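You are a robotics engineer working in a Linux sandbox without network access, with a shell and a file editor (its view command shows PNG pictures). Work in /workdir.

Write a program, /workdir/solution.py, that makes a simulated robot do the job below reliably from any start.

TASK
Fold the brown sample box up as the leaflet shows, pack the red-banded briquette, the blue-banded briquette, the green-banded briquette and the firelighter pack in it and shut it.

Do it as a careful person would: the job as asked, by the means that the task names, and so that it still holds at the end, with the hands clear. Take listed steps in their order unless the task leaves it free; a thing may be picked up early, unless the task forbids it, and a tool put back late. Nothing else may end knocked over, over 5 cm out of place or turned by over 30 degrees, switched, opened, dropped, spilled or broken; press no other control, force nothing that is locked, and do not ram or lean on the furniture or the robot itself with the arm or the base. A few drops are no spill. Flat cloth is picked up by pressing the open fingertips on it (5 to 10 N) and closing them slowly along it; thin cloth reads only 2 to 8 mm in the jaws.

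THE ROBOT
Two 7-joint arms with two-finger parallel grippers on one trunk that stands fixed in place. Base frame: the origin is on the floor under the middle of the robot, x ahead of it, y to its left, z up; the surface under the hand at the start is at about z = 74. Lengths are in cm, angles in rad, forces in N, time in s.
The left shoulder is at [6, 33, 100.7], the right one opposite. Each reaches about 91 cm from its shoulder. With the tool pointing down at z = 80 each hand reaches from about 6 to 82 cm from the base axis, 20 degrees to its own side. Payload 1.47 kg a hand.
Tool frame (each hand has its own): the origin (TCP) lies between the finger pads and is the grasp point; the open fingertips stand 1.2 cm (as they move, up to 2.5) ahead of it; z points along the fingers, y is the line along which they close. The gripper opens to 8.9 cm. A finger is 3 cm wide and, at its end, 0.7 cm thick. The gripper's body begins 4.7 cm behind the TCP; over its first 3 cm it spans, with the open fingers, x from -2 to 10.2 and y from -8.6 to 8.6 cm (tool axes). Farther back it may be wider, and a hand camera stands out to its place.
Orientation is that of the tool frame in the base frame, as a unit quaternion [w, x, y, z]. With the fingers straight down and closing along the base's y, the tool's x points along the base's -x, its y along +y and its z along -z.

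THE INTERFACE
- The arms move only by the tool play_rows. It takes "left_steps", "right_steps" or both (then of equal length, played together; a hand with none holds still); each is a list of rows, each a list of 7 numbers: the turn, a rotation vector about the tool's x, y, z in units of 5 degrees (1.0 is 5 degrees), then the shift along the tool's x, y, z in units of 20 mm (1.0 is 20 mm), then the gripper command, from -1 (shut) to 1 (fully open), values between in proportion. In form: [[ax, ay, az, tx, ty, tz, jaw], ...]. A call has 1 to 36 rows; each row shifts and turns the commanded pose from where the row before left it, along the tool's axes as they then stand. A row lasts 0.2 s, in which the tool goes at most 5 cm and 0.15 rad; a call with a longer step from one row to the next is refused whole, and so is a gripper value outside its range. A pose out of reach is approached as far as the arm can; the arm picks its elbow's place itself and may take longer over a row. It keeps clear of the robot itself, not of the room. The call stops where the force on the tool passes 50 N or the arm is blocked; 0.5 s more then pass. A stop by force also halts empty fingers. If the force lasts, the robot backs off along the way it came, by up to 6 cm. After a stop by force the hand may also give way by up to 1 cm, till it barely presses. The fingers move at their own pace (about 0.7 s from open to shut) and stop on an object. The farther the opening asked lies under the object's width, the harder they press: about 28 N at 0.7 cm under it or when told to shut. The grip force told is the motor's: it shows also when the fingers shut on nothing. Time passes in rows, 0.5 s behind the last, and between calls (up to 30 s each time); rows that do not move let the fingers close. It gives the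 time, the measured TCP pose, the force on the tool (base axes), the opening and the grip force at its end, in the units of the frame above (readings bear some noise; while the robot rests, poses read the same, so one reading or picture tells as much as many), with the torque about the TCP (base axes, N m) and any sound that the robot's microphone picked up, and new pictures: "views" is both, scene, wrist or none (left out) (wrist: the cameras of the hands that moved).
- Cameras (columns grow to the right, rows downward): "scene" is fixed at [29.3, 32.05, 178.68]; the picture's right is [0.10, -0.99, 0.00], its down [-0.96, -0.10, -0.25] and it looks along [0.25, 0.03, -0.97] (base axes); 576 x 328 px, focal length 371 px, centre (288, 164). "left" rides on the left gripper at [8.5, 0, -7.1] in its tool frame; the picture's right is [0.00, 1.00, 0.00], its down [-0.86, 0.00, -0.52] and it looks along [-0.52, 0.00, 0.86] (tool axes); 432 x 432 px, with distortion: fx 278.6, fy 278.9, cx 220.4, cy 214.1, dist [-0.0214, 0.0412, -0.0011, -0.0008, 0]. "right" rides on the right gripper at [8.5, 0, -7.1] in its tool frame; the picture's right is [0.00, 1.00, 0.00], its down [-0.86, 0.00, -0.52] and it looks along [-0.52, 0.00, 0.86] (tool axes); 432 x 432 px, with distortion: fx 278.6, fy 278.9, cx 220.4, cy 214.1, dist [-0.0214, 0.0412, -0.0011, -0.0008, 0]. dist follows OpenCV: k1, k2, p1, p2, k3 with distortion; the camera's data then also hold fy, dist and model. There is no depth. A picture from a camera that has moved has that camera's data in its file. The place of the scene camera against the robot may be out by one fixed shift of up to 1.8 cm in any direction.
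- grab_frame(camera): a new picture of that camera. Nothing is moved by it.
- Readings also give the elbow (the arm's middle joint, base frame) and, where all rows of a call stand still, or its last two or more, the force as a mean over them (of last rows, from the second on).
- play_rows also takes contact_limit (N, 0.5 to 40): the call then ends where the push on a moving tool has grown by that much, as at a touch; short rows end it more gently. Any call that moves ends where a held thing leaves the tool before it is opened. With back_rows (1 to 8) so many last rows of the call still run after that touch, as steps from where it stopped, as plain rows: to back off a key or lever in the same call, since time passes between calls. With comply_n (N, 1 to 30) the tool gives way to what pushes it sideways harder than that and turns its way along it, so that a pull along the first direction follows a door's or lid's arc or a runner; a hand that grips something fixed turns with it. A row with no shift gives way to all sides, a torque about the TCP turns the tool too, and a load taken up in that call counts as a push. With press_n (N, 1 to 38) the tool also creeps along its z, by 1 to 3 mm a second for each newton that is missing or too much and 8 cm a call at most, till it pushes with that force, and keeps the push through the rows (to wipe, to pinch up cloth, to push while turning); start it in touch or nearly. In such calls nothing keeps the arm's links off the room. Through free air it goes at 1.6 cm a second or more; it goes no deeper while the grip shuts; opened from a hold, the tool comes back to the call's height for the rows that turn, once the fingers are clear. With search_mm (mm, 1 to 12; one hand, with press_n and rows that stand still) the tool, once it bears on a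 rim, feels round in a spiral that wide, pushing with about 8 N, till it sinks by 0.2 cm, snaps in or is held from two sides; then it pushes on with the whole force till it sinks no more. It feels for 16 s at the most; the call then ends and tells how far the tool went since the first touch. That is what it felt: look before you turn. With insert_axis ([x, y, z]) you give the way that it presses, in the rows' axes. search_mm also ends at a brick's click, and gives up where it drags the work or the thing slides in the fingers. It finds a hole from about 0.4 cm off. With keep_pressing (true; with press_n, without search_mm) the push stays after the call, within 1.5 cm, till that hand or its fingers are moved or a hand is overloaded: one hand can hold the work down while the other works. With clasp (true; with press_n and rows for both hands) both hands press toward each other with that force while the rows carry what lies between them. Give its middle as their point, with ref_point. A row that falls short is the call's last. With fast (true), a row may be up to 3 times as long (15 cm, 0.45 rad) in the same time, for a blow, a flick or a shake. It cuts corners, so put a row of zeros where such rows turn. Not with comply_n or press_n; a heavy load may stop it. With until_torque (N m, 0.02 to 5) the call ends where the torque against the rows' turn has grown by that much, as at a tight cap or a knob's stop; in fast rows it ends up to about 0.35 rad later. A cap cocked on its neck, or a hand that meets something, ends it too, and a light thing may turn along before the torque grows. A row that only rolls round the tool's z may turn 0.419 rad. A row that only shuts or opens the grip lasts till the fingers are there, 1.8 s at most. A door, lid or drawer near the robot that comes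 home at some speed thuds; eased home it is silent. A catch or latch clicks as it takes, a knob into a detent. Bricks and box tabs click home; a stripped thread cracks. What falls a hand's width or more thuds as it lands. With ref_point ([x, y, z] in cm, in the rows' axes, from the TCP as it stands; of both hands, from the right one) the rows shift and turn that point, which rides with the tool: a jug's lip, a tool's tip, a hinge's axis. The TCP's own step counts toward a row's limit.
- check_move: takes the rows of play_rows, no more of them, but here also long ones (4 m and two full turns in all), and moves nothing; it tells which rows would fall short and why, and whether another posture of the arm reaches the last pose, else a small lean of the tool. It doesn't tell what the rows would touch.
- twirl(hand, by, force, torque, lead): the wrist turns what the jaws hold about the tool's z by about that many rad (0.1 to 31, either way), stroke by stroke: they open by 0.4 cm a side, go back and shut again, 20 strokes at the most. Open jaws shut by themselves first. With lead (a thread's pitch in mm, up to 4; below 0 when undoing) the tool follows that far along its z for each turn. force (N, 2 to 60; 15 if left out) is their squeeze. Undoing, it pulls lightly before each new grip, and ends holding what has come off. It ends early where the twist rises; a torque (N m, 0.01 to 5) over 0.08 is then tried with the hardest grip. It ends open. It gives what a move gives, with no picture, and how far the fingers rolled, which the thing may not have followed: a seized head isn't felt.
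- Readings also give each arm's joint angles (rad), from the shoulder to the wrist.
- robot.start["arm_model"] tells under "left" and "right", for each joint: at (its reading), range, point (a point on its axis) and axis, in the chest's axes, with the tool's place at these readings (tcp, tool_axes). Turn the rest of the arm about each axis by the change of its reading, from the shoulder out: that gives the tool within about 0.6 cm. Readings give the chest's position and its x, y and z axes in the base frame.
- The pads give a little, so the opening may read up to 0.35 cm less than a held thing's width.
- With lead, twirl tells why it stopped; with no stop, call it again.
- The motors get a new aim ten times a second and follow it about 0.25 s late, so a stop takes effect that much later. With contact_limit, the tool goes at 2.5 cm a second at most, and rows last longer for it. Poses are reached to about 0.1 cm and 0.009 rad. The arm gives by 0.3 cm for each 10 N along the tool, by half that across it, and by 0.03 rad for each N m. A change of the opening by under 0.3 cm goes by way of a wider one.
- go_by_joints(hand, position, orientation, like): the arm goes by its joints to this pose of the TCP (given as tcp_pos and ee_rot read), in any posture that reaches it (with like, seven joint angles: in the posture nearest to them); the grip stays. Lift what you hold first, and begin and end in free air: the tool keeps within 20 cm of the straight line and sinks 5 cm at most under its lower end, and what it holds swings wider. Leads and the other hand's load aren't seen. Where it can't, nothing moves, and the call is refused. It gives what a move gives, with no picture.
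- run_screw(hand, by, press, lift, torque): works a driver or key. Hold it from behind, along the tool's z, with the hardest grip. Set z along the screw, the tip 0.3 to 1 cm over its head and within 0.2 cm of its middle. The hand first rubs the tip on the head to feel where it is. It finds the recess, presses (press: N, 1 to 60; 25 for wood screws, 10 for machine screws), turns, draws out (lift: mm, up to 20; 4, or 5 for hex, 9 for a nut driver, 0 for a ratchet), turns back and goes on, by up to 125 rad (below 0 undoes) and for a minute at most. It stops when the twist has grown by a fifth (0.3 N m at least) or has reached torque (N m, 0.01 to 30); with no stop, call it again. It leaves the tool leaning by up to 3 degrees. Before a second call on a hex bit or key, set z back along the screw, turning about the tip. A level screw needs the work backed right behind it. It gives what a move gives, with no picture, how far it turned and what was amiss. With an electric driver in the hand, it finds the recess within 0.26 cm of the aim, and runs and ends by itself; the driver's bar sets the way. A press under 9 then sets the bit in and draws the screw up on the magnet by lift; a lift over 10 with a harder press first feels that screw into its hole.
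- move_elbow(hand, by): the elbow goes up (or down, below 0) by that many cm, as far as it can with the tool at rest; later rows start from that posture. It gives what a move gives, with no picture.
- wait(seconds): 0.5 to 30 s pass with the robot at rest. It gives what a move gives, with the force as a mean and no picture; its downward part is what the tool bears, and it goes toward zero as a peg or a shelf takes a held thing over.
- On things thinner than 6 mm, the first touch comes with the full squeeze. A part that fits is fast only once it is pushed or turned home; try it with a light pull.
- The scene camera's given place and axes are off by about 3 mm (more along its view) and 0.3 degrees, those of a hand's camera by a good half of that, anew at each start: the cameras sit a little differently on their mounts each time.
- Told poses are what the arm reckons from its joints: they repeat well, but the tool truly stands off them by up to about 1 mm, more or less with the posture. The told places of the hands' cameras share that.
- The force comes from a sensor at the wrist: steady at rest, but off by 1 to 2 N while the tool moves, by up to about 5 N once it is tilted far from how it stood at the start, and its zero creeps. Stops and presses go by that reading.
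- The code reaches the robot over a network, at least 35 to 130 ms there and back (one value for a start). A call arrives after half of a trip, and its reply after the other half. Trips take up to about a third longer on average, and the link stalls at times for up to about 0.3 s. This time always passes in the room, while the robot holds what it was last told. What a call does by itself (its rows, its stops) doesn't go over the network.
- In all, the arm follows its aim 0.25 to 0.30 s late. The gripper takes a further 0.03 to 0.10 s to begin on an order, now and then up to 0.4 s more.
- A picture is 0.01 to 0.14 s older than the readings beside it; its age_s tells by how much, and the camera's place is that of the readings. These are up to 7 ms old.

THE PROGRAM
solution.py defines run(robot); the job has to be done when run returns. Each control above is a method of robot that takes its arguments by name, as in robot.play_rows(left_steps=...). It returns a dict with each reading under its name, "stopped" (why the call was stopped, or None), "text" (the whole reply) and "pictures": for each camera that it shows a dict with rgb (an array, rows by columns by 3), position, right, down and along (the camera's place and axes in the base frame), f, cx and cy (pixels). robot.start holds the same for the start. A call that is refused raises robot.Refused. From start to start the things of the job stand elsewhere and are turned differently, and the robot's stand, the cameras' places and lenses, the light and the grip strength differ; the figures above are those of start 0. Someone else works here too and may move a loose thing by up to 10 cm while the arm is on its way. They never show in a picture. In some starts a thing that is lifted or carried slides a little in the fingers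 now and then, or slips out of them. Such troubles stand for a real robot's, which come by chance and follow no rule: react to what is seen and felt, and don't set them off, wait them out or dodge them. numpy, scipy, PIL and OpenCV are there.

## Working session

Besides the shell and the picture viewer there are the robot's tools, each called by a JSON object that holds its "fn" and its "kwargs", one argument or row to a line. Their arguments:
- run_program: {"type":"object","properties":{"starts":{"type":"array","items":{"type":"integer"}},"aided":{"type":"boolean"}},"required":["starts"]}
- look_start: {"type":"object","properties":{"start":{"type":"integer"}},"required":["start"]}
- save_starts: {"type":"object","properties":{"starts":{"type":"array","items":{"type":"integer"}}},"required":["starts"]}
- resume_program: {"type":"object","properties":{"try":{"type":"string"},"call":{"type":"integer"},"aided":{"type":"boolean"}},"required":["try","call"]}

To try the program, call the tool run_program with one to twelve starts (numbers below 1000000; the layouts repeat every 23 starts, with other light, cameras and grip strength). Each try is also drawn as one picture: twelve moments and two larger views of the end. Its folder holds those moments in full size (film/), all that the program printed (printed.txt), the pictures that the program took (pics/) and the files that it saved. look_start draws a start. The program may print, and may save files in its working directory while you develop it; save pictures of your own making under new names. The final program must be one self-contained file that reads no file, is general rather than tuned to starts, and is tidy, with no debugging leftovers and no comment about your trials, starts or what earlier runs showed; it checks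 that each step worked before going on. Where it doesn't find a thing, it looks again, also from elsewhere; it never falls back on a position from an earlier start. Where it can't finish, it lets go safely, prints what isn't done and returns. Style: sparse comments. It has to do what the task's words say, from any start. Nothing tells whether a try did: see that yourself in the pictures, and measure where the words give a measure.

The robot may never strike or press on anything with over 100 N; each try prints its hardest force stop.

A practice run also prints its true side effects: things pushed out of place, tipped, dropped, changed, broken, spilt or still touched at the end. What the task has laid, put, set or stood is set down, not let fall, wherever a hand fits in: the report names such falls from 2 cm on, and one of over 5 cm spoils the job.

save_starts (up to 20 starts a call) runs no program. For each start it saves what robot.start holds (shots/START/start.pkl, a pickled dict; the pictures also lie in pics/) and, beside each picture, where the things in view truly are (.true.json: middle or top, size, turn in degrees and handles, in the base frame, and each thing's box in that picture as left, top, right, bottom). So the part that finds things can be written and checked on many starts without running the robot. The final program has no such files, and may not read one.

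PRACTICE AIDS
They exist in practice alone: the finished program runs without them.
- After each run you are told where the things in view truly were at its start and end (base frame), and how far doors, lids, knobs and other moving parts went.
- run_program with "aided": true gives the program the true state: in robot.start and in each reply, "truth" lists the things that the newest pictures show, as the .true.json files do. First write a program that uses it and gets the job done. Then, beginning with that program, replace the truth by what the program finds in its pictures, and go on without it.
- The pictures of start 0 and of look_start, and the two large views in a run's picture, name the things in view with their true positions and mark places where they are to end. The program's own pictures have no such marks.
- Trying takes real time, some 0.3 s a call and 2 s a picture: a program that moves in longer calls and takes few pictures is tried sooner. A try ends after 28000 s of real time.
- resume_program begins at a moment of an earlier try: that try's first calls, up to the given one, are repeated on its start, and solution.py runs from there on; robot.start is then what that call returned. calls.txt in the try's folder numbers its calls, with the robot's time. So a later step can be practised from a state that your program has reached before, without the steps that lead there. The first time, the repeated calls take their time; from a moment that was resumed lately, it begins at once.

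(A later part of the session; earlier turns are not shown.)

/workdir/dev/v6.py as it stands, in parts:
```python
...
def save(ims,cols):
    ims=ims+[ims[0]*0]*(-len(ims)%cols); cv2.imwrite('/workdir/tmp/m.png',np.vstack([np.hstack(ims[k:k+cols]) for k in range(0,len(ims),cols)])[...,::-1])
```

```bash
cd /workdir && cat src/c_hands.py
```

```text
class Sight:
    """Keeps track of the table, the box, its creases and the things to pack."""

    def __init__(self, robot):
        self.arms, self.mounts = Arms(robot), dict(zip(HANDS, np.zeros((2, 6))))
        self.table = self.box = self.white = self.corner_shots = None
        self.folds, self.fast, self.items, self.packed = {}, set(), {}, set()
        self.holding, self.carried, self.slant = dict.fromkeys(HANDS), None, 0.0

    def shot(self, hand):
        shot = Shot(self.arms.picture(hand), self.mounts[hand])
        for h in HANDS:
            p, R = self.arms.pose(h)
            load = [block((-5.5, 5.5), (-2.1, 2.1), (-0.8, 3.8))] if h == "left" and self.carried else []
            shot.hide([p + corners @ R.T for corners in gripper(np.clip(self.arms.width(h), 0, OPEN), h != hand) + load])
        return shot

    def view(self, hand, point, yaw=0.0, width=None):
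        """A picture from above a point; toward one that is too far, the hand leans."""
        out, height = point[:2] - SHOULDER[hand], point[2] - TABLE
        lean = outward(point, np.clip(heading((height, np.linalg.norm(out) - 66)), 0, 35), hand)
        point = vec(*SHOULDER[hand] + unit(out) * np.clip(np.linalg.norm(out), 28, 66), point[2])
        self.arms.travel(hand, (point, lean @ downward(yaw), width), min(18, height))
        return self.shot(hand)

    def hide_wood(self, shot):
        """Masks the table beside the grey one, which may have the colour of card."""
        shot.hide([self.table.points(block((x, x + 10), (-16, 0.3), (0,))) for x in range(-20, 60, 10)])

    def survey(self):
        """Finds the table's corner and the blank."""
        shots = [self.shot(hand) for hand in HANDS]
        for x, y in ((42, 0), (54, 10), (34, -10), (None, None)):
            self.table = find_corner(shots)
            guesses = search_box(shots, Place(50, 18, -90), {}, 24, 180, 2, 4)
            fit = max((Fit(shots, box, {}, reaches=(20, 12, 7, 4)) for box in guesses), key=lambda fit: fit.hits)
            if self.table and fit.hits > 50 and fit.share > 0.3:
                self.box, self.corner_shots = fit.box, shots
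                self.note_items(shots[0])
                return
            if x is not None:
                shots = [self.view("left", vec(x, y + 42, 106)), self.view("right", vec(x, y, 106))]
        raise Trouble("the table or the blank was not found")

    def calibrate(self, hand):
        """Finds how a camera sits on its mount, from the flat blank seen in three directions."""
        point, mount = self.box.point(0, 4, 24), self.mounts[hand]
        bearing = heading(point[:2] - SHOULDER[hand])
        shots = [self.view(hand, point, bearing + yaw, OPEN) for yaw in (115, 0, -115)]
        for shot in shots:
            self.hide_wood(shot)
        fit = Fit(shots, self.box, {}, mounts=[mount])
        if fit.share < 0.6 or np.abs(mount).max() > 0.9:
            mount[:] = 0
            raise Trouble("the pictures of the blank disagree")
        self.box, self.table = fit.box, find_corner(self.corner_shots) or self.table

    def fit(self, shot, creases=()):
        """Brings the box's place and folds up to date from a picture; tells whether that was possible."""
        def near(box, **options):
            folds = dict(self.folds)
            for name in creases:
                folds[name] = gauge(shot, box, folds, name)
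            unseen = {name for name in folds if "ear" in name and folds[name] > 20}
            return Fit([shot], box, folds, [name for name in folds if name not in self.fast | unseen], **options)

        self.hide_wood(shot)
        fit = near(self.box, held=any(self.holding.values()))
        if not fit.sure:
            guesses = search_box([shot], self.box, self.folds, 14, 45)
            fit = max((near(box, reaches=(20, 12, 7, 4)) for box in guesses), key=lambda fit: fit.hits)
        if fit.sure:
            self.box, self.folds = fit.box, fit.folds
        return fit.sure

    def look(self, hand, u, v, creases=(), yaw=0.0, height=23.0, width=None):
        """Finds the box from above a place on it, or else from higher up."""
        aside = 1 if hand == "left" else -1
        for shift in ((0, 0, 0), (-6, 2 * aside, 7), (7, 5 * aside, 9)):
            shot = self.view(hand, self.box.point(u, v, height) + shift, yaw, width)
            if self.fit(shot, creases):
                return shot
        raise Trouble("the box was not found")

    def check(self, hand, u, v, name, expected, least, **options):
        """Makes sure that a crease has stayed folded."""
        self.folds[name] = expected
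        self.look(hand, u, v, [name], **options)
        if self.folds[name] < least:
            raise Trouble(f"the {name} stands at {self.folds[name]:.0f} degrees")

    def note_items(self, shot):
        """Notes the things that a picture of the left hand shows, and returns their names."""
        if self.white is None:
            bare = self.table.points(grid(np.arange(2, 35), np.arange(35, 75)))
            self.white = vec(*[np.nanmedian(shot.at(shot.logs[..., k], bare)) for k in range(3)])
        seen = {name: place for name in ITEMS if (place := find_item(shot, name, self.table, self.white))}
        self.items.update(seen)
        return set(seen)

    def find(self, name):
        """Looks for a thing from one place after the other."""
        spots = [self.items[name].origin] if name in self.items else []
        around = (10, 48), (30, 50), (14, 70), (42, 68), (46, 42), (36, 18), (8, 5)
        for spot in spots + [self.box.origin] + [self.table.point(x, y, 0) for x, y in around]:
            if name in self.note_items(self.view("left", spot + 27 * UP, width=OPEN)):
                return
        raise Trouble(f"the {name} was not found")


class Hands(Sight):
    """Holds and moves the box and the things to pack."""

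    def release(self, hand):
        hold, self.holding[hand] = self.holding[hand], None
        if hold in ("side", "front wall"):
            self.arms.shift(hand, 0.4 * UP)
            self.arms.rest(hand, 2, width=3.5)
        if hold == "lid":
            self.fast.discard("back wall")
        if hold:
            self.arms.shift(hand, 8 * UP)

    def park(self, hand):
        self.release(hand)
        self.arms.travel(hand, (self.table.point(6, 54 if hand == "left" else -12, 22), downward(0)), 16)

    def withdraw(self):
        """Takes both hands back along their fingers and out of the way."""
        for hand in sorted(HANDS, key=lambda hand: bool(self.holding[hand])):
            p, R = self.arms.aim[hand] = self.arms.pose(hand)
            if not self.holding[hand] and p[2] < TABLE + 16:
                gripping = self.arms.width(hand) > self.arms.gap[hand] + 0.2 and not (hand == "left" and self.carried)
                self.arms.rest(hand, 2, width=self.arms.width(hand) + 1.5 if gripping else None)
                self.arms.play({hand: self.arms.path(hand, [(p - 7 * R[:, 2], R)], 1.5)})
            self.park(hand)

    def bear_down(self, hand, hold, force, depth=1.6, width=None):
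        if not self.arms.touch(hand, -depth * UP):
            raise Trouble("the box was not felt")
        self.holding[hand] = hold
        self.arms.rest(hand, 7, width=width, press_n=force, keep_pressing=True)

    def press(self, hand, where, R, force, width=0.0):
        """Holds the box down with the fingertips."""
        def at(lift):
            return self.box.pose(where + lift * UP, R, (0, 0, tip_reach(width)), width)

        self.release(hand)
        self.arms.travel(hand, at(max(6.5 - where[2], 2)), 10)
        self.arms.ease(hand, at(0.9))
        self.bear_down(hand, "press", force)

    def pinch(self, hand, wall, where, camera, width, lean=(0, 0, 0)):
        """Takes an upright wall between the fingers, their tips pressing on the table or the base."""
        def at(offset, z, w):
            return self.box.pose(vec(*where, z) + offset, self.box.tool(-UP, camera), (0, 0, tip_reach(w)), w)

        self.release(hand)
        self.arms.travel(hand, at(lean, 6.5, width), 10)
        self.arms.ease(hand, at(lean, 1.0, width))
        self.arms.move(hand, *[at(0, 0.9, 1.2 if wall == "side" else 1.6)] * 2, step=1.5)
        self.bear_down(hand, wall, 12, 1.2, width=0)
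        if abs(self.arms.width(hand) - (0.2 if wall == "side" else 0.95)) > 0.35:
            raise Trouble(f"the {wall} is not between the fingers")

    def carry(self, hand, goal, twist, pitch=0.0, **options):
        """Takes the pinched box to a place, tipped about its front edge if the lid has to clear something."""
        box, edge, (p, R) = self.box, vec(0, -7.55, 0), self.arms.pose(hand)
        self.arms.aim[hand] = p, R

        def at(t, tip):
            place, tilt = Place(*(box.origin + (goal.origin - box.origin) * t)[:2], box.yaw + twist * t), turn((1, 0, 0), tip)
            return place.point(edge + tilt @ (box.local(p) - edge) + min(0.5, tip / 10) * UP), place.R @ tilt @ box.R.T @ R

        shares = np.linspace(0, 1, int(abs(twist) / 6) + 2)
        try:
            self.arms.move(hand, at(0, pitch / 2), *[at(t, pitch) for t in shares], at(1, pitch / 2), at(1, 0), step=2, **options)
        finally:
            P, Q = self.arms.pose(hand)
            turned = heading(Q[:, 0]) - heading(R[:, 0])
            self.box = Place(*(P - turn(UP, turned) @ (p - box.origin))[:2], wrap(box.yaw + turned))
        self.arms.rest(hand, 6, press_n=12, keep_pressing=True)

    def drag(self, where, goal):
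        """Draws a point of the blank along under the pressed fingertips; it slips, so the hand goes farther."""
        way, twist = goal.point(where) - self.box.point(where), goal.yaw - self.box.yaw
        stroke, bearing = 1.25 * way + 0.3 * unit(way), heading(self.box.point(where)[:2] - SHOULDER["left"])
        R = downward(bearing + wrap(heading(way) - bearing, 180) - twist / 2)
        self.press("left", self.box.local(self.box.point(where) - (stroke - way) / 2) + CARD * UP, R, 8, OPEN)
        p, R = self.arms.pose("left")
        self.arms.move("left", (p + stroke, turn(UP, twist) @ R), step=1.2, spin=3, press_n=8, keep_pressing=True)
        self.release("left")
        self.box = goal

    def grasp_yaw(self, name):
        bearing = heading(self.items[name].origin[:2] - SHOULDER["left"])
        return bearing + wrap(self.items[name].yaw - bearing, 180)

    def locate(self, name):
        """Takes a close look at a thing, from where the hand would go down to it."""
        for _ in range(4):
            if name not in self.items:
                self.find(name)
            before = self.items[name]
            if name not in self.note_items(self.view("left", before.point(0, 0, 14), self.grasp_yaw(name), OPEN)):
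                self.find(name)
            elif np.linalg.norm(self.items[name].origin - before.origin) < 2.5:
                return
        raise Trouble(f"the {name} does not lie still")

    def in_box(self, name):
        if name not in self.items or name == self.carried:
            return False
        u, v, _ = np.abs(self.box.local(self.items[name].origin))
        return u < 9.5 and v < 6

    def floor(self, name):
        return CARD if self.in_box(name) else 0.0

    def walls(self):
        return [shape for shape in solids(self.box, self.folds) if shape[:, 2].max() > TABLE + 2]

    def roll(self, name, yaw, by):
        """Rolls a thing toward this direction under the fingertips, which go twice as far."""
        place, room = Place(*self.items[name].origin[:2], yaw), clearance(self.walls())
        start = next((x for x in (-by / 2, -by / 4) if room(place.points(block((x - 1.5, x + 1.5), (-2, 2), (0,)))) > 0.3), 0)
        bearing = heading(place.origin[:2] - SHOULDER["left"])
        R, top = outward(place.origin) @ downward(bearing + wrap(yaw - bearing, 180)), self.floor(name) + ITEMS[name][2]
        self.arms.travel("left", place.pose((start, 0, top + 3), R, (0, 0, tip_reach(3)), 3), 10)
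        if not self.arms.touch("left", -3.7 * UP, 2, 0.4):
            raise Trouble(f"the {name} was not felt")
        self.arms.rest("left", 3, press_n=3.5, keep_pressing=True)
        self.arms.move("left", (self.arms.aim["left"][0] + place.way(2 * by, 0, 0), None), *[(None, None)] * 2,
                       step=0.3, press_n=3.5, keep_pressing=True)
        self.arms.shift("left", 0.6 * UP, step=0.2)
        self.arms.shift("left", 6 * UP)

    def gaps(self, name):
        """The free room on either side of a thing."""
        room = clearance(self.walls() + [footprint(place) for other, place in self.items.items() if other != name])
        return [room(self.items[name].points(block((-1.5, 1.5), (1.8 * s,), (0,)))) for s in (-1, 1)]

    def pick(self, name):
        """Takes a thing by its middle, first rolling it clear if the fingers have no room."""
        for _ in range(3):
            right, left = self.gaps(name)
            if min(right, left) > 1.7 or right + left < 3.6:
                break
            self.roll(name, self.items[name].yaw + (90 if left > right else -90), 1.2)
            self.locate(name)
        place, floor, width = self.items[name], self.floor(name), np.clip(2 * min(self.gaps(name)) + 0.4, 4.2, 6.5)
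        R = outward(place.origin) @ downward(self.grasp_yaw(name))

        def at(lift, w):
            return place.pose((0, 0, floor + GRIP + lift + abs(R[2, 1]) * w / 4), R, (0, 0, tip_reach(w)), w)

        self.arms.travel("left", at(5, width), 10)
        self.arms.ease("left", at(0.3, width), limit=4)
        self.arms.move("left", at(0, 4.2), *[(None, None, 2.5)] * 3)
        if abs(self.arms.width("left") - ITEMS[name][1]) > 0.35 + abs(R[2, 1]):
            raise Trouble(f"the {name} is not between the fingers")
        self.carried, self.slant = name, heading((-R[2, 2], R[2, 0]))

    def still_carried(self):
        if self.carried and self.arms.width("left") < 3.0:
            self.carried = None
        return bool(self.carried)

    def put(self, place, floor):
        """Sets the carried thing down by feel."""
        def at(lift):
            return place.point(0, 0, floor + GRIP + lift + tip_reach(3.5)), downward(place.yaw) @ turn((0, 1, 0), self.slant)

        self.arms.travel("left", at(6), 9.5, carrying=True)
        if not self.still_carried():
            raise Trouble("the thing has slipped out")
        self.arms.ease("left", at(1.2), limit=4, carrying=True)
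        if not self.arms.touch("left", -2 * UP, 4, 0.3):
            raise Trouble("nothing was felt under the thing")
        self.arms.rest("left", 3, width=self.arms.width("left") + 0.7)
        self.items[self.carried], self.carried = Place(*self.arms.pose("left")[0][:2], place.yaw), None
        self.arms.shift("left", 7 * UP, step=1.5)
```

```bash
cd /workdir && cat src/e_job.py && cat src/d_fold.py
```

```text
class Job(Hands):
    """The steps of the leaflet. Panels are lifted from beneath, where they stand out over the table's edge."""

    def station(self, name):
        front, right, _ = self.table.origin
        x, y, yaw = {"sides": (3.7, 19.5, -90), "front": (np.clip(48 - front, 9, 13.5), min(18.5, 14 - right), -90),
                     "wings": (21.2, 18.5, 90), "pack": (max(49.5 - front, 9), 17.5, 90)}[name]
        return Place(*self.table.point(x, y, 0)[:2], self.table.yaw + yaw)

    def is_at(self, name, along, across=1.5, twist=2.5):
        goal = self.station(name)
        u, v, _ = goal.local(self.box.origin)
        return abs(v) < along and abs(u) < across and abs(wrap(self.box.yaw - goal.yaw)) < twist

    def overhangs(self, box, slack=0.0):
        """Whether the front corners of both sides stand out over the table's edge as they should."""
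        corners = [self.table.local(box.point(15 * s, -7, 0)) for s in SIDE]
        return 18.6 - 0.7 * slack < self.table.local(box.origin)[1] < 20.5 + slack and all(
            abs(corner[0] + 3.3) < 0.6 + slack for corner in corners) and abs(wrap(box.yaw - self.table.yaw + 90)) < 10

    def next_drag(self, box):
        """The point to draw and the place that the blank will reach: drawn off its middle, it turns."""
        goal = self.station("sides")
        twist, middle = wrap(goal.yaw - box.yaw), box.point(MIDDLE)
        shift = (self.table.point(14, 23, 0) if abs(twist) > 45 else goal.point(MIDDLE)) - middle
        shift, spin = shift * min(1, 12 / np.linalg.norm(shift)), np.radians(np.clip(twist, -32, 32))
        plans = []
        for where in block((-4, 0, 4), range(-8, 23, 2), (0,)):
            lever = np.cross(UP, box.way(where - MIDDLE)) / 14 ** 2
            move = shift + lever * 35 ** 2 * (spin - lever @ shift) / (1 + 35 ** 2 * lever @ lever)
            yaw = box.yaw + np.degrees(lever @ move)
            place = Place(*(middle + move - turn(UP, yaw) @ MIDDLE)[:2], yaw)
            ends = box.point(where), place.point(where)
            if all(self.table.local(p)[0] > 7.5 and within_reach(p) for p in ends):
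                cost = np.sum((move - shift) ** 2) + (35 * (lever @ move - spin)) ** 2 + np.linalg.norm(lever)
                plans.append((cost, where, place))
        if not plans:
            raise Trouble("the blank is out of reach")
        return min(plans, key=lambda plan: plan[0])[1:]

    def route(self):
        """Places of the blank on its way to the table's edge."""
        places = [self.box]
        while len(places) < 40 and not self.overhangs(places[-1]):
            a, b = places[-1], self.next_drag(places[-1])[1]
            places += [Place(*p) for p in np.linspace((*a.origin[:2], a.yaw), (*b.origin[:2], b.yaw), 4)[1:]]
        return places

    def make_room(self):
        """Sets aside the things that the blank or the fingers would run into; tells whether there were any."""
        for name in ITEMS:
            if name not in self.items:
                self.find(name)
        swept = [shape for place in self.route()[2:] for shape in solids(place, {})]
        swept.append(self.station("front").points(block((-17.5, 17.5), (-12, 31), (0,))))
        room = clearance(swept)
        names = [name for name, place in self.items.items() if room(footprint(place)) < 0.3]
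        for name in names:
            free = clearance(swept + [footprint(place) for other, place in self.items.items() if other != name])
            spots = [Place(*self.table.point(x, y, 0)[:2], 0) for x in range(8, 31, 4) for y in range(42, 80, 3)]
            spots = {spot: min(free(footprint(spot)), 8) for spot in spots if within_reach(spot.origin)}
            if max(spots.values()) < 2.5:
                raise Trouble("there is no room to turn the blank")
            if not self.still_carried():
                self.locate(name)
                self.pick(name)
            self.put(min(spots, key=lambda spot: np.linalg.norm(spot.origin - self.items[name].origin) - 6 * spots[spot]), 0)
        return bool(names)

    def lay_out(self, slack=0.0):
        """Brings the blank to the table's edge, its front overhanging."""
        for _ in range(16):
            if self.overhangs(self.box, slack):
                return
            self.park("right")
            if not self.make_room():
                self.drag(*self.next_drag(self.box))
            self.look("left", 0, 5, height=26)
        raise Trouble("the blank does not follow the fingers")

    def measure(self, hand):
        self.lay_out(1.0)
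        self.park(next(other for other in HANDS if other != hand))
        self.calibrate(hand)

    def enter(self, hand, goal):
        """Goes in along the fingers, beside the edge of a panel."""
        p, R, width = goal
        self.arms.travel(hand, (p - 4.5 * R[:, 2], R, width), 10)
        self.arms.ease(hand, goal)

    def fold_side(self, s):
        worker, holder = sided(s)
        self.lay_out(0.4)
        self.park(worker)
        self.press(holder, vec(-4.5 * s, 2, CARD), self.box.tool(-UP, (-s, 0, 0)), 15, OPEN)
        self.look(worker, 16 * s, 2, width=0)
        if not self.overhangs(self.box, 0.75):
            raise Trouble("the blank has moved")
        side = Flap(self.box, (10.15 * s, -7, CARD / 2), (s, 0, 0), 4.92, (0, 1, 0))

        def at(t, clear=0.0):
            return side.finger(t, ramp(t, (70, 30), (140, 15)), ramp(t, (60, 2.3), (100, 1.2)), ramp(t, (60, 0), (110, 7)), clear)

        self.enter(worker, at(0, 0.7))
        self.arms.move(worker, *[at(t, -0.2 * (t < 60)) for t in (*range(0, 31, 5), *range(37, 136, 7), *range(140, 181, 5))], step=0.9)
        self.arms.rest(worker, 4)
        self.folds.update({f"{SIDE[s]} side": 85, f"{SIDE[s]} front ear": -37, f"{SIDE[s]} back ear": -37})
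        self.arms.move(worker, at(150), at(130), at(110), (at(100)[0] + self.box.way(2.5 * s, 0, 3), None), step=1.5)
        self.check(worker, 14 * s, 2, f"{SIDE[s]} side", 85, 72)

    def hold_side(self, s):
        """Pinches a side and slides the box in from the table's edge, where both hands reach round it."""
        holder, worker = sided(s)
        if self.holding[holder] != "side":
            self.park(worker)
            self.release(holder)
            self.look(holder, 6 * s, 2)
            self.pinch(holder, "side", (10.15 * s, 3.5), (0, 1, 0), 5.5, (1.25 * s, 0, 0))
        if not self.is_at("front", 1.2):
            goal = self.station("front")
            self.carry(holder, goal, wrap(goal.yaw - self.box.yaw), press_n=3)

    def check_ear(self, hand, s, name, expected):
        """A folded ear no longer shows in the box's outline."""
        self.check(hand, 14 * s, 2, name, expected, -10)
        self.folds[name] = expected

    def fold_ear(self, s, end):
        """Sweeps an ear inward; the finger begins low and rises, so that the ear's lower edge does not catch."""
        worker, name = sided(s)[0], f"{SIDE[s]} {'back' if end > 0 else 'front'} ear"
        self.hold_side(-s)
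        self.look(worker, 14 * s, 2, width=0)
        box, side = self.box, np.clip(self.folds[f"{SIDE[s]} side"], 80, 85)
        crease, flat, inward = vec(s * cos(side), 0, sin(side)), vec(0, end, 0), vec(-s * sin(side), 0, cos(side))

        def at(t, lift=0.0):
            along, back = flat * cos(t) + inward * sin(t), flat * sin(t) - inward * cos(t)
            behind = 1.5 * abs(sin(t)) + 1.1 * abs(cos(t)) + CARD / 2
            height = lift + ramp(t, (-48, 1.3), (-10, 0.7), (105, 2.1), (140, 1.2))
            where = (10.15 * s, 7.07 * end, CARD / 2) + 3.8 * along + behind * back + height * crease
            return box.pose(where, box.tool(-crease, (0, 1, 0)), TIP, 0)

        self.arms.travel(worker, at(-48, 4), 10)
        self.arms.ease(worker, at(-48))
        self.arms.move(worker, *[at(t) for t in (*range(-20, 150, 10), 150, 150, 150)], step=1, contact_limit=12)
        self.arms.rest(worker, 2)
        self.folds[name] = 77
        self.arms.move(worker, at(125), at(100), at(85), at(75, 5.5), step=1.5)
        self.check_ear(worker, s, name, 77)

    def roll_front_wall(self):
        """Raises the front wall, rolls its top over the ears and clamps the inner wall against it."""
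        self.hold_side(-1)
        self.look("right", 12, -2, width=0)
        arms, box, camera = self.arms, self.box, (-1, 0, 0)
        wall, held = Flap(box, (0, -7.4, CARD / 2), (0, -1, 0), 10.2, camera), arms.pose("left")[0]
        start = np.clip(14.5 - box.origin[1], -2, 2)

        def lift(t, clear):
            return wall.finger(t, ramp(t, (60, 30), (90, 10)), 2.3, ramp(t, (60, start), (85, -5)), clear)

        def roll(t):
            top = min(0.8 * t, 88)
            inner = Flap(box, (0, -7.4 + 0.67 * sin(top), 5.07 + 0.67 * cos(top)), UP, 4.6, camera, (0, 1, 0))
            return inner.finger(t, ramp(t, (0, 80), (60, 90)), 1.2, -5)

        def tool(tilt):
            return box.tool((0, sin(tilt), -cos(tilt)), camera)

        def jaws(t, tilt, width=None, radius=3.3):
            v, z = -6.73 + radius * sin(t) - CARD / 2 * cos(t), 5.07 + radius * cos(t) + CARD / 2 * sin(t)
            width = width or (v + 7.6) / cos(tilt)
            return box.pose((5, v, z), tool(tilt), (0, width / 2, tip_reach(width)), width)

        def clamp(v, tilt, z, width=0.0):
            return box.pose((5, v, z), tool(tilt), TIP, width)

        self.enter("right", lift(0, 0.8))
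        arms.move("right", *[lift(t, -0.25 * (t < 60)) for t in range(0, 96, 5)], step=1)
        self.folds.update({"front wall": 55, "wall top": 45})
        arms.move("right", *[roll(t) for t in (*range(15, 90, 8), *range(90, 121, 5), 120, 120, 110, 100, 90)], step=0.4)
        box = self.box = Place(*(box.origin + arms.pose("left")[0] - held)[:2], box.yaw)
        arms.move("right", *[jaws(90, 0, width) for width in np.arange(0.5, 5.6, 0.5)])
        arms.move("right", jaws(90, 15, 5.5), jaws(90, 25, 5.5), jaws(95, 25),
                  *[jaws(t, ramp(t, (110, 25), (155, 0)), None, ramp(t, (100, 3.5), (150, 4.3))) for t in range(100, 157, 7)],
                  step=0.4, spin=4)
        arms.move("right", *[clamp(-6.6, -8, 0.25, 2.2)] * 2, step=0.3, spin=3)
        for v, tilt, z in [(-7.5, -8, 0.45), *[(-7.4, tilt, 0.85) for tilt in (-3, 2, 7, 12)]] * 3:
            arms.move("right", *[clamp(v, tilt, z)] * 3, step=0.3, spin=3)
            if arms.width("right") < 1.1:
                break
        else:
            raise Trouble("the inner wall did not go home")
        arms.rest("right", 2, width=3)
        arms.move("right", clamp(-8.9, 12, 7, 3), box.pose((14, -7, 10), tool(0)))
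        walls = ("front wall", "wall top", "inner wall", "left side", "right side", "left front ear", "right front ear")
        self.folds.update(dict.fromkeys(walls, 90))
        self.fast.update(walls)

    def press_wall_top(self, u, force):
        self.press("right", vec(u, -7.1, 5.3), self.box.tool(-UP, (1, 0, 0)), force)

    def lock_tabs(self):
        self.hold_side(-1)
        self.look("right", 12, 0)
        for u, force in ((5.3, 18), (5.3, 28), (9, 28)):
            self.press_wall_top(u, force)
            if self.arms.heard.count("click") >= 2:
                return
        raise Trouble("the tabs did not click home")

    def set_back_ear(self, s):
        """Squeezes a back ear against its side, so that it stays square and the back wall passes it."""
        worker, name = sided(s)[0], f"{SIDE[s]} back ear"
        if s > 0:
            self.release("right")
            self.hold_side(-1)
        elif not self.holding["right"]:
            self.look("right", 12, 0)
            self.press_wall_top(5.3, 16)
        self.release(worker)
        self.look(worker, 14 * s, 2)

        def at(v, z, width, out=0.4):
            return self.box.pose((s * (10.3 + out - width / 2), v, z), self.box.tool(-UP, (0, 1, 0)), (0, 0, tip_reach(width)), width)

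        self.arms.travel(worker, at(10.8, 6.5, 3.5), 10)
        self.arms.ease(worker, at(10.8, 2.4, 3.5))
        self.arms.move(worker, at(3, 2.4, 3.5), *[at(3, 2.4, width, 0.05) for width in (3, 2.5, 2, *[1.5] * 6)], step=1.2)
        self.arms.move(worker, *[at(3, 2.4, width) for width in (2.5, 3.5, 4.5, 4.5)], at(3, 7, 4.5), step=1.5)
        self.check_ear(worker, s, name, 91)
        self.fast.add(name)

    def bring(self, name):
        """Carries the box by its front wall, the lid lifted and swinging round to the right."""
        goal = self.station(name)
        for _ in range(4):
            self.park("right")
            if self.holding["left"] != "front wall":
                self.look("left", 0, 2)
                self.pinch("left", "front wall", (0, -7.07), (-1, 0, 0), 4)
            if not self.is_at(name, 0.3, 0.5, 1.0):
                self.carry("left", goal, wrap(goal.yaw - self.box.yaw + 90) - 90, 12, carrying=True)
            self.look("right", -16, 14, width=0)
            if self.is_at(name, 0.7):
                return
        raise Trouble("the box does not follow the hand")

    def hook(self, t, edge, radius, depth, clear=0.0):
        """The waypoint for the right fingertip under the edge of the lid, with the back wall at this angle."""
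        tilt = ramp(t, (30, 48), (60, 60))
        R = self.box.tool((sin(tilt), 0, -cos(tilt)), (0, -1, 0))
        corner = TIP + (1.5, 1.2 * np.sign(R[2, 1]), -depth)
        return self.box.pose((-edge - clear, 7.4 + radius * cos(t), radius * sin(t)), R, corner, 0)

    def raise_back_wall(self, name):
        """Tips the box so that a finger gets under the lid, and swings the back wall up."""
        self.bring(name)
        arms, box, edge = self.arms, self.box, 9.85 if "left wing" in self.folds else 13.5
        (p, R), front = arms.pose("left"), box.point(0, -7.55, 0)

        def tipped(angle):
            tilt = turn(box.way(1, 0, 0), angle)
            return front + tilt @ (p - front) + min(0.5, angle / 10) * UP, tilt @ R

        def at(t, clear=0.0):
            return self.hook(t, edge, 9.2, ramp(t, (30, 3.2), (60, 2.5)), clear)

        arms.travel("right", at(30, 4), 16)
        arms.move("left", tipped(6), tipped(12), step=1, carrying=True)
        arms.ease("right", at(30))
        arms.move("left", tipped(6), tipped(0), step=1, spin=3)
        arms.rest("left", 7, press_n=14, keep_pressing=True)
        self.folds["back wall"] = 33
        arms.move("right", *[at(t) for t in (*range(35, 96, 5), 96, 96, 96, 89, 82, 75)], at(70, 1.5), at(70, 4.5), step=2)
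        self.check("right", -16, 8, "back wall", 33, 15)

    def hold_lid(self, hand):
        """Lays the lid down on the table again and holds it there."""
        u, start = -5 if hand == "right" else 5.5, self.folds["back wall"] + 12

        def at(t):
            where = u, 7.4 + 10 * cos(t) - 0.6 * sin(t), CARD + 10 * sin(t) + 0.6 * cos(t)
            return self.box.pose(where, self.box.tool((ramp(t, (0, 0), (40, -0.07 * u)), 0, -1), (np.sign(u), 0, 0)), TIP, 0)

        self.release(hand)
        self.arms.travel(hand, at(start + 15), 20)
        self.arms.move(hand, *[at(t) for t in np.linspace(start, 0, int(start / 7) + 2)], step=1.5)
        self.holding[hand], self.folds["back wall"] = "lid", 0
        self.fast.add("back wall")
        self.arms.rest(hand, 9, press_n=22, keep_pressing=True)

    def ready_lid(self, s):
        """One hand holds the lid down and the other, on this side of the box, looks at it."""
        worker, holder = sided(-s)
        if not self.is_at("wings", 0.9, 2.5, 3):
            self.bring("wings")
        if self.holding[holder] != "lid":
            if self.holding[worker] == "lid":
                self.park(worker)
            self.hold_lid(holder)
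        self.release(worker)
        self.look(worker, 16 * s, 14, width=0)
        return worker

    def fold_wing(self, s):
        worker, name = self.ready_lid(s), f"{SIDE[s]} wing"
        beyond = np.clip(self.table.local(self.box.point(15 * s, 0, 0))[0] + 2.2, 23.5, 24.4)
        wing = Flap(self.box, (9.68 * s, beyond, CARD / 2), (s, 0, 0), 4.15, (0, -1, 0))

        def at(t, clear=0.0):
            return wing.finger(t, ramp(t, (70, 30), (140, 15)), ramp(t, (60, 2.2), (100, 1.1)), ramp(t, (60, 0), (110, 4.7)), clear)

        self.enter(worker, at(0, 0.7))
        self.arms.move(worker, *[at(t, -0.2 * (t < 60)) for t in (*range(0, 61, 6), *range(67, 136, 8), 142, 150, 158, 165)], step=0.9)
        self.arms.move(worker, *[at(170)] * 6)
        self.folds[name] = 89
        self.arms.move(worker, *[at(t) for t in (150, 130, 110, 90)], (at(80)[0] + self.box.way(2 * s, 0, 3), None), step=1.5)
        self.check(worker, 14 * s, 16, name, 90, 75)
        self.folds[name] = 90
        self.fast.add(name)

    def fold_flap(self):
        worker = self.ready_lid(-1)
        flap = Flap(self.box, (-6.2, 26.18, CARD / 2), (0, 1, 0), 3.97, (1, 0, 0))

        def at(t, clear=0.0):
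            return flap.finger(t, ramp(t, (90, 24), (140, 15)), ramp(t, (60, 2.2), (100, 1.1)), 0, clear)

        self.enter(worker, at(0, 0.7))
        self.arms.move(worker, *[at(t, -0.2 * (t < 60)) for t in (*range(0, 61, 6), *range(67, 148, 8), 153, 153, 153)], step=0.9)
        self.folds["flap"] = 66
        self.arms.move(worker, *[at(t) for t in (128, 108, 88, 68)], (at(55)[0] + self.box.way(0, 1, 4), None), step=1.5)
        self.arms.shift(worker, self.box.way(-14, 0, 0))
        self.check(worker, -16, 18, "flap", 66, 50)

    def look_inside(self):
        return self.note_items(self.look("left", 0, -2, height=24, width=OPEN))

    def line_up(self, names):
        """Rolls the briquettes into a close row that leaves room for the lid's wing."""
        for _ in range(8):
            off = {name: SLOTS[name] - self.box.local(self.items[name].origin)[0] for name in names if self.in_box(name)}
            due = [name for name in off if off[name] < -0.5] + [name for name in reversed(off) if off[name] > 1.0]
            if not due:
                return
            by = np.clip(off[due[0]], -1.4, 1.2)
            self.roll(due[0], self.box.yaw + (0 if by > 0 else 180), abs(by))
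            self.look_inside()

    def pack(self, name):
        """Lays a thing in the box with room for the fingers beside it. One that has dropped in is laid anew."""
        self.park("right")
        self.release("left")
        if not self.still_carried():
            self.locate(name)
        if not (self.in_box(name) and name in self.packed):
            if self.in_box(name):
                self.packed.add(name)
            if not self.carried:
                self.pick(name)
            row = [self.box.local(self.items[other].origin)[0] for other in ITEMS if self.in_box(other)]
            u = min(max(row, default=-11.5) + 5.1, 6.4)
            self.arms.travel("left", (self.box.point(20, 0.2, 9.5), downward(self.box.yaw - 90)), 9.5, carrying=True)
            self.put(Place(*self.box.point(u, 0.2, 0)[:2], self.box.yaw - 90), CARD)
            self.packed.add(name)
        if name not in self.look_inside() or not self.in_box(name):
            raise Trouble(f"the {name} is not seen in the box")
        self.line_up([other for other in SLOTS if other in self.packed])

    def shut(self):
        """Swings the lid over against the left hand, which then tucks the flap in."""
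        self.release("left")
        self.look_inside()
        arms, box = self.arms, self.box
        corners = vec(*[(x, s * y, z) for x in (-1.5, 1.5) for s in (-1, 1) for y, z in ((0.6, 0), (1.2, -1.05))])

        def stop(clear):
            return box.pose((-2, -7.6 - clear, 4), box.tool((0, sin(20), -cos(20)), (0, -1, 0)), (-1.5, 0, 1.2), OPEN)

        def tuck(v):
            return box.pose((-0.5, v, 5.55), box.tool(-UP, (0, -1, 0)), (-1.5, 0, 1.2), OPEN)

        def back(t, clear=0.0):
            return self.hook(t, 9.85, ramp(t, (30, 9.2), (70, 12.9)), ramp(t, (30, 3.2), (60, 2.8)), clear)

        def lid(t, depth=0.0):
            along, tilt, out = ramp(t, (23, 5.5), (90, 8)), ramp(t, (40, 52), (70, 60)), vec(0, sin(t), cos(t))
            R = box.tool((sin(tilt), 0, -cos(tilt)), (0, -1, 0))
            off = CARD / 2 - depth - np.min(corners @ R.T @ box.way(out))
            return box.pose((-7, 7.4 - along * cos(t), 5.07 + along * sin(t)) + off * out, R, TIP, 0)

        arms.travel("left", stop(1.5), 10)
        arms.move("left", stop(0), step=1)
        arms.travel("right", back(22, 4), 16)
        arms.ease("right", back(22))
        arms.move("right", *[back(t) for t in range(27, 86, 5)], step=2.2)
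        self.folds.update({"back wall": 90, "lid": 90, "flap": 90})
        arms.move("right", *[lid(t) for t in (*range(90, 29, -5), 26, 23, 23)], step=0.6, contact_limit=15)
        arms.move("left", stop(1), tuck(-9.8), step=2)
        arms.move("left", tuck(-6.1), tuck(-6.1), step=0.3)
        for angles, v in (((20, 17, 15), -6.2), ((13, 11, 9), -6.7), ((6, 3), -7.5)):
            paths = {"right": arms.path("right", [lid(t) for t in angles], 0.3), "left": arms.path("left", [tuck(v)])}
            if arms.play(paths) or np.linalg.norm(arms.force("right")) > 16:
                raise Trouble("the lid is caught")
        arms.shift("left", box.way(0, -2, 1), step=1)
        arms.move("right", lid(0), *[lid(0, 0.8)] * 4, step=0.2)
        arms.shift("right", 9 * UP, step=1)
        self.park("left")
        self.check("right", -14, 0, "lid", 90, 85, yaw=-90, height=17, width=OPEN)

    def steps(self):
        return [("laying out the blank", self.lay_out), *[("measuring the blank", partial(self.measure, hand)) for hand in HANDS],
                *[(f"the {SIDE[s]} side", partial(self.fold_side, s)) for s in (1, -1)],
                *[(f"the {SIDE[s]} {word} ear", partial(self.fold_ear, s, end))
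                  for s in (-1, 1) for end, word in ((1, "back"), (-1, "front"))],
                ("the front wall", self.roll_front_wall), ("the tabs", self.lock_tabs),
                *[(f"squaring the {SIDE[s]} back ear", partial(self.set_back_ear, s)) for s in (1, -1)],
                ("the back wall", partial(self.raise_back_wall, "wings")),
                *[(f"the {SIDE[s]} wing", partial(self.fold_wing, s)) for s in (1, -1)], ("the flap", self.fold_flap),
                ("raising the lid", partial(self.raise_back_wall, "pack")),
                *[(f"packing the {name}", partial(self.pack, name)) for name in ITEMS], ("shutting the lid", self.shut)]

    def attempt(self, step):
        """Does a step; after trouble, takes the hands away, looks at the box and begins that step again."""
        for tries in range(4):
            try:
                if tries:
                    self.withdraw()
                    self.look("left", 0, 4, [name for name in self.folds if name not in self.fast], height=27)
                return step()
            except (Trouble, self.arms.robot.Refused) as trouble:
                reason = str(trouble)
                print("Trouble:", reason)
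        raise Trouble(reason)

    def leave(self):
        """Takes the hands away; a thing that is still held goes back where it was taken."""
        self.withdraw()
        if self.still_carried():
            self.put(Place(*self.items[self.carried].origin[:2], self.grasp_yaw(self.carried)), 0)
            self.park("left")


def run(robot):
    job = Job(robot)
    todo = job.steps()
    try:
        job.survey()
        while todo:
            job.attempt(todo[0][1])
            del todo[0]
    except (Trouble, robot.Refused) as trouble:
        print(f"Stopped: {trouble}. Not done: {', '.join(title for title, _ in todo)}.")
    if job.table:
        with suppress(Trouble, robot.Refused):
            job.leave()


class Flap:
    """A panel that swings about a crease from `flat` toward `up`, pushed from behind by shut fingers."""

    def __init__(self, box, crease, flat, length, camera, up=UP):
        self.box, self.crease, self.length = box, vec(*crease), length
        self.flat, self.up, self.camera = vec(*flat), vec(*up), vec(*camera)

    def ways(self, angle):
        """Along the panel, and out of its back."""
        return self.flat * cos(angle) + self.up * sin(angle), self.flat * sin(angle) - self.up * cos(angle)

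    def finger(self, angle, tilt, depth, slide=0.0, clear=0.0):
        """The waypoint for this angle, with the tip `depth` past the edge and `slide` toward the camera."""
        along, back = self.ways(angle)
        z = -self.up * cos(tilt) - self.flat * sin(tilt)
        ahead = self.up * sin(tilt) - self.flat * cos(tilt)
        if angle + tilt < 90:
            tip = self.length * along + CARD / 2 * back + depth * z - 1.2 * ahead
        else:
            corners = [0.6 * ahead, -0.6 * ahead, 1.2 * ahead - 1.05 * z, -1.2 * ahead - 1.05 * z]
            tip = (self.length - depth) * along + (CARD / 2 - min(c @ back for c in corners)) * back
        where = self.crease + tip + slide * self.camera + clear * self.flat
        return self.box.pose(where, self.box.tool(z, self.camera), TIP, 0)
```

```bash
cd /workdir && cat src/a_core.py; cat dev/v0* | head -70; cat dev/final.sh; ls shots | head -50; head -20 runs/060_start2010/calls.txt | cut -c1-200
```

```text
import re
from contextlib import suppress
from functools import partial

import cv2
import numpy as np
from scipy import ndimage, optimize
from scipy.spatial.transform import Rotation

HANDS = ("left", "right")
SHOULDER = {"left": np.array([6.0, 33.0]), "right": np.array([6.0, -33.0])}
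TABLE = 74.0
OPEN = 8.9
CARD = 0.3
UP = np.array([0.0, 0.0, 1.0])
TIP = np.array([0.0, 0.0, 2.45])
MIDDLE = np.array([0.0, 6.0, 0.0])
GRIP = 1.0
SIDE = {1: "right", -1: "left"}


class Trouble(Exception):
    """A step that did not work out."""


def vec(*values):
    return np.array(values, float)


def sided(s):
    """The hand on this side of the robot, and the other one."""
    return SIDE[s], SIDE[-s]


def unit(v):
    v = np.asarray(v, float)
    return v / np.linalg.norm(v)


def sin(deg):
    return np.sin(np.radians(deg))


def cos(deg):
    return np.cos(np.radians(deg))


def wrap(deg, period=360.0):
    return (deg + period / 2) % period - period / 2


def heading(v):
    return float(np.degrees(np.arctan2(v[1], v[0])))


def ramp(x, *pairs):
    return float(np.interp(x, *zip(*pairs)))


def turn(axis, deg):
    return Rotation.from_rotvec(unit(axis) * np.radians(deg)).as_matrix()


def axes(z, x):
    """Tool axes with the fingers along z and the camera side toward x."""
    z = unit(z)
    x = unit(np.asarray(x, float) - z * np.dot(x, z))
    return np.column_stack([x, np.cross(z, x), z])


def downward(yaw):
    return axes(-UP, (cos(yaw), sin(yaw), 0))


def within_reach(point):
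    """Whether the left hand can work here with its fingers straight down."""
    return np.linalg.norm(point[:2] - SHOULDER["left"]) < 67


def outward(point, deg=None, hand="left"):
    """The turn that leans the fingers away from the shoulder; by default as far as it takes to reach the point."""
    x, y = point[:2] - SHOULDER[hand]
    return turn((y, -x, 0), ramp(np.hypot(x, y), (69, 0), (80, 25)) if deg is None else deg)


def tip_reach(width):
    """How far the fingertips stand ahead of the TCP at this opening."""
    return np.sqrt(5.5 ** 2 - (width / 2 - 0.85) ** 2) - 2.98


class Place:
    """A level frame on the table: u across, v along, z up from the table top."""

    def __init__(self, x, y, yaw):
        self.origin, self.yaw, self.R = vec(x, y, TABLE), float(yaw), turn(UP, yaw)

    def point(self, *p):
        return self.origin + self.R @ np.ravel(p)

    def points(self, many):
        return self.origin + many @ self.R.T

    def way(self, *d):
        return self.R @ np.ravel(d)

    def local(self, p):
        return (np.asarray(p) - self.origin) @ self.R

    def tool(self, z, x):
        return axes(self.way(z), self.way(x))

    def pose(self, where, R, on_tool=(0, 0, 0), width=None):
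        """The waypoint that puts a point of the tool at a place in this frame."""
        return self.point(where) - R @ np.asarray(on_tool, float), R, width


class Arms:
    """Turns waypoints into rows and keeps track of the commanded poses."""

    def __init__(self, robot):
        self.robot, self.last, self.heard = robot, robot.start, ""
        self.aim = {h: self.pose(h) for h in HANDS}
        self.gap = {h: float(np.clip(self.width(h), 0, OPEN)) for h in HANDS}
        self.pressed = dict.fromkeys(HANDS, False)

    def pose(self, hand):
        w, x, y, z = self.last[hand + "_ee_rot"]
        return vec(*self.last[hand + "_tcp_pos"]), Rotation.from_quat([x, y, z, w]).as_matrix()

    def force(self, hand):
        return vec(*self.last[hand + "_ft_force"])

    def width(self, hand):
        return float(self.last[hand + "_grip_width"])

    def path(self, hand, way, step=4.0, spin=8.0):
        """One (position, axes, opening) for each row along the waypoints."""
        (p, R), gap, path = self.aim[hand], self.gap[hand], []
        for point in way:
            P = p if point[0] is None else np.asarray(point[0], float)
            Q = R if point[1] is None else point[1]
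            goal = gap if len(point) < 3 or point[2] is None else point[2]
            twist = Rotation.from_matrix(R.T @ Q).as_rotvec()
            n = int(np.ceil(max(np.linalg.norm(P - p) / step, np.degrees(np.linalg.norm(twist)) / spin,
                                abs(goal - gap) / 2.5, 1) - 1e-6))
            for t in np.arange(1, n + 1) / n:
                path.append((p + (P - p) * t, R @ Rotation.from_rotvec(twist * t).as_matrix(), gap + (goal - gap) * t))
            p, R, gap = P, Q, goal
        return path

    def rows(self, hand, path):
        (p, R), rows = self.aim[hand], []
        for P, Q, gap in path:
            twist = np.degrees(Rotation.from_matrix(R.T @ Q).as_rotvec())
            rows.append([float(a) for a in (*twist / 5, *(P - p) @ R / 2, np.clip(gap / OPEN * 2 - 1, -1, 1))])
            p, R = P, Q
        return rows

    def play(self, paths, carrying=False, **options):
        """Plays paths for one or both hands; returns why they were stopped, or None."""
        while any(paths.values()):
            n = min(36, max(map(len, paths.values())))
            part = {h: (p + [p[-1]] * n)[:n] for h, p in paths.items() if p}
            self.note(self.robot.play_rows(**{h + "_steps": self.rows(h, p) for h, p in part.items()}, **options))
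            stopped = self.last["stopped"]
            row = re.search(r"row (\d+)", stopped or "")
            done = min(n, int(row[1])) if row else n
            for hand, path in part.items():
                p, R, self.gap[hand] = path[done - 1]
                miss, load = np.linalg.norm(p - self.pose(hand)[0]), np.linalg.norm(self.force(hand))
                adrift = self.last["stopped"] or "press_n" in options or (miss > 0.25 and load < 2)
                self.aim[hand] = self.pose(hand) if adrift else (p, R)
                if not (stopped or "press_n" in options or self.pressed[hand]) and miss > 1.8 + 0.09 * load:
                    self.aim[hand] = self.pose(hand)
                    stopped = f"the {hand} hand fell {miss:.1f} cm short"
                self.pressed[hand] = "press_n" in options
            if not stopped:
                paths = {h: p[n:] for h, p in paths.items()}
            elif "held thing left" in stopped and not carrying:
                paths = {h: self.path(h, (part[h] + paths[h][n:])[done - 1:], 4.9, 8.5) for h in part}
            else:
                return stopped
        return None

    def note(self, reply):
        self.last = reply
        self.heard += reply["text"]

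    def move(self, hand, *way, step=4.0, spin=8.0, **options):
        stopped = self.play({hand: self.path(hand, way, step, spin)}, **options)
        if stopped:
            raise Trouble(stopped)

    def shift(self, hand, by, width=None, **options):
        self.move(hand, (self.aim[hand][0] + by, None, width), **options)

    def rest(self, hand, rows=3, width=None, **options):
        self.move(hand, *[(None, None, self.gap[hand] if width is None else width)] * rows, **options)

    def ease(self, hand, *way, limit=5.0, **options):
        """Moves slowly where nothing should be in the way."""
        self.move(hand, *way, step=0.5, contact_limit=limit, **options)

    def touch(self, hand, by, limit=3.0, step=0.2):
        """Feels along a line; tells whether something was met."""
        path = self.path(hand, [(self.aim[hand][0] + by, None)], step)
        return bool(self.play({hand: path}, contact_limit=limit))

    def joints(self, hand):
        return vec(*self.last[hand + "_joint angles"])

    def posture(self, hand, p, R):
        """Joint angles for a pose, with the elbow upright over the line from shoulder to wrist."""
        model, side = self.robot.start["arm_model"][hand], -1 if hand == "left" else 1
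        chest, frame = vec(*self.last["chest position"]), np.array(self.last["chest axes"])
        bearing = heading(p[:2] - 15 * R[:2, 2] - SHOULDER[hand])
        seed = np.radians([side * bearing, 0, 0, 100, 0, 90, side * wrap(bearing - self.lean(R)[1])])

        def error(q):
            P, Q = vec(*model["tcp"]), Rotation.from_matrix(np.transpose(model["tool_axes"]))
            for axis, point, angle in list(zip(model["axis"], model["point"], q - model["at"]))[::-1]:
                spin = Rotation.from_rotvec(vec(*axis) * angle)
                P, Q = spin.apply(P - point) + point, spin * Q
            return np.r_[P - frame @ (p - chest), 20 * (Q * Rotation.from_matrix(frame @ R).inv()).as_rotvec(), q[2]]

        low, high = np.transpose(model["range"]) + [[0.1], [-0.1]]
        return optimize.least_squares(error, np.clip(seed, low + 0.01, high - 0.01), bounds=(low, high), max_nfev=40).x

    def straighten(self, hand, p, R):
        """Goes by joints to a pose in free air, unless the arm is there in a good posture."""
        like = self.posture(hand, p, R)
        if np.abs(like - self.joints(hand)).max() > 0.45 or np.linalg.norm(p - self.pose(hand)[0]) > 1.0:
            x, y, z, w = Rotation.from_matrix(R).as_quat()
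            try:
                self.note(self.robot.go_by_joints(hand=hand, position=p.tolist(), orientation=[w, x, y, z],
                                                  like=like.tolist()))
            except self.robot.Refused:
                return
            self.aim[hand] = self.pose(hand)

    @staticmethod
    def lean(R):
        """A tool's tilt from straight down, and the yaw of its camera."""
        lean = Rotation.align_vectors([R[:, 2]], [-UP])[0]
        return lean.as_rotvec(), heading(lean.inv().apply(R[:, 0]))

    def across(self, hand, P, Q):
        """Waypoints straight to a pose, rolling the way that the wrist allows."""
        p, R = self.aim[hand]
        (lean0, yaw0), (lean1, yaw1) = self.lean(R), self.lean(Q)
        near0 = heading(p[:2] - 15 * R[:2, 2] - SHOULDER[hand])
        near0 += np.degrees(self.joints(hand)[6]) * (1 if hand == "left" else -1)
        near1 = heading(P[:2] - 15 * Q[:2, 2] - SHOULDER[hand])
        yaw0, yaw1 = near0 + wrap(yaw0 - near0), near1 + wrap(yaw1 - near1)
        angle = np.hypot(yaw1 - yaw0, np.degrees(np.linalg.norm(lean1 - lean0)))
        n = int(np.ceil(max(np.linalg.norm(P - p) / 4.5, angle / 7.8, 1)))
        return [(p + (P - p) * t, Rotation.from_rotvec(lean0 + (lean1 - lean0) * t).as_matrix()
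                 @ downward(yaw0 + (yaw1 - yaw0) * t)) for t in np.arange(1, n + 1) / n]

    def travel(self, hand, goal, height=14.0, **options):
        """Up, across at no less than this height, and down to a waypoint."""
        (p, R), (P, Q), width = self.aim[hand], goal[:2], goal[2] if len(goal) > 2 else None
        top = vec(P[0], P[1], max(P[2], TABLE + height))

        def go(way):
            stopped = self.play({hand: self.path(hand, way, 4.6, 8.4)}, **options)
            if stopped and ("short" not in stopped or self.pose(hand)[0][2] < TABLE + 9):
                raise Trouble(stopped)
            return stopped

        if p[2] < TABLE + height - 0.1:
            go([(vec(p[0], p[1], TABLE + height), R)])
        stopped = go(self.across(hand, top, Q) + [(top, Q, width)])
        self.straighten(hand, top, Q)
        if np.linalg.norm(P - self.aim[hand][0]) > 0.05 or stopped:
            self.move(hand, (top, Q, width), (P, Q), **options)

    def picture(self, camera):
        self.note(self.robot.wait(seconds=0.5))
        return self.robot.grab_frame(camera=camera)["pictures"][camera]
import pickle,json,sys,time
for f in ('a_core','b_see'): exec(open(f'/workdir/src/{f}.py').read())
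sys.path.insert(0,'/workdir/dev'); from col import things
np.set_printoptions(precision=2,suppress=True,linewidth=200)
def truebox(T):
    b=T['brown sample box']; A=[];B=[]
    L={'back wall':(0,9.86),'front wall':(0,-9.86),'inner wall':(0,-15.42),'lid':(0,19.25),'left side':(-12.61,0),'right side':(12.61,0)}
    A=[(0,0)];B=[b['centre'][:2]]
    for k,v in L.items():
        if 'brown sample box '+k in T: A.append(v);B.append(T['brown sample box '+k]['centre'][:2])
    A=np.array(A)@(1,1j);B=np.array(B)@(1,1j); r=((B-B.mean())*np.conj(A-A.mean())).sum(); r/=abs(r); o=B.mean()-r*A.mean()
    return Place(o.real,o.imag,np.degrees(np.angle(r)))
def draw(shot,fit,sc=2):
    im=cv2.resize(shot.rgb.astype(np.uint8),None,fx=sc,fy=sc,interpolation=cv2.INTER_CUBIC); m=cv2.resize(np.uint8(shot.clear),None,fx=sc,fy=sc)
    im[m==0]=im[m==0]*.6+(0,0,60)
    r=Rim(shot,fit.box,fit.folds); r.match(fit.box,fit.folds,3); px=shot.project(fit.box.points(r.points(fit.folds)))
    ok=r.found&(np.linalg.norm(px-r.edges,axis=1)<1.2)
    for p,o,v in zip(px,ok,r.visible):
        if v: cv2.circle(im,tuple(np.int32((p+.5)*sc*8-4)),10,(0,255,0) if o else (255,0,0),-1,cv2.LINE_AA,3)
    return im
if __name__=='__main__':
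  E=[];ims=[]
  for i in range(23):
    s=pickle.load(open(f'shots/{i}/start.pkl','rb')); tb=truebox(things(i)); t=time.time()
    shots=[Shot(s['pictures'][h],np.zeros(6)) for h in HANDS]
    for q in shots: q.clear[255:,:135]=q.clear[255:,305:]=q.clear[412:]=False
    b=search_box(shots,Place(50,18,-90),{},24,180,2); b=search_box(shots,b,{},3,9); t1=time.time()-t
    f=Fit(shots[1:],b,{}); e=np.r_[(f.box.origin-tb.origin)[:2],wrap(f.box.yaw-tb.yaw)]; E.append(e)
    print(i,e,f.hits,round(f.share,2),f.sure,f'{t1:.1f} {time.time()-t-t1:.1f}')
    if i in (3,12): ims.append(draw(shots[1],f))
  print(np.mean(E,0),np.std(E,0)); cv2.imwrite('tmp/m.png',np.hstack(ims)[...,::-1])
#!/bin/bash
cd /workdir; cat src/*.py > solution.py; python3 -m py_compile solution.py; wc -l solution.py; date
0
1
10
11
12
13
14
15
16
17
18
19
2
20
21
22
3
4
5
6
7
8
9
1 1.1 s wait
2 1.2 s grab_frame
3 2.3 s wait
4 2.4 s grab_frame
5 12.6 s play_rows
6 18.2 s play_rows
7 19.8 s go_by_joints
8 20.9 s wait
9 21.0 s grab_frame
10 23.4 s play_rows
11 24.5 s wait
12 24.6 s grab_frame
13 27.0 s play_rows
14 28.4 s wait
15 28.5 s grab_frame
16 31.6 s play_rows
17 32.7 s play_rows
18 35.6 s play_rows
19 37.6 s play_rows
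20 39.6 s play_rows
```

```bash
cd /workdir && python3 -c "
from PIL import Image
r='runs/060_start2010/pics/'
ims=[Image.open(r+n).convert('RGB') for n in ['002_left.png','004_right.png','000_scene.png']]
W=sum(i.width for i in ims);m=Image.new('RGB',(W,432));x=0
for i in ims: m.paste(i,(x,0));x+=i.width
m.save('tmp/s2010.png')"
```

```text
(no output)
```

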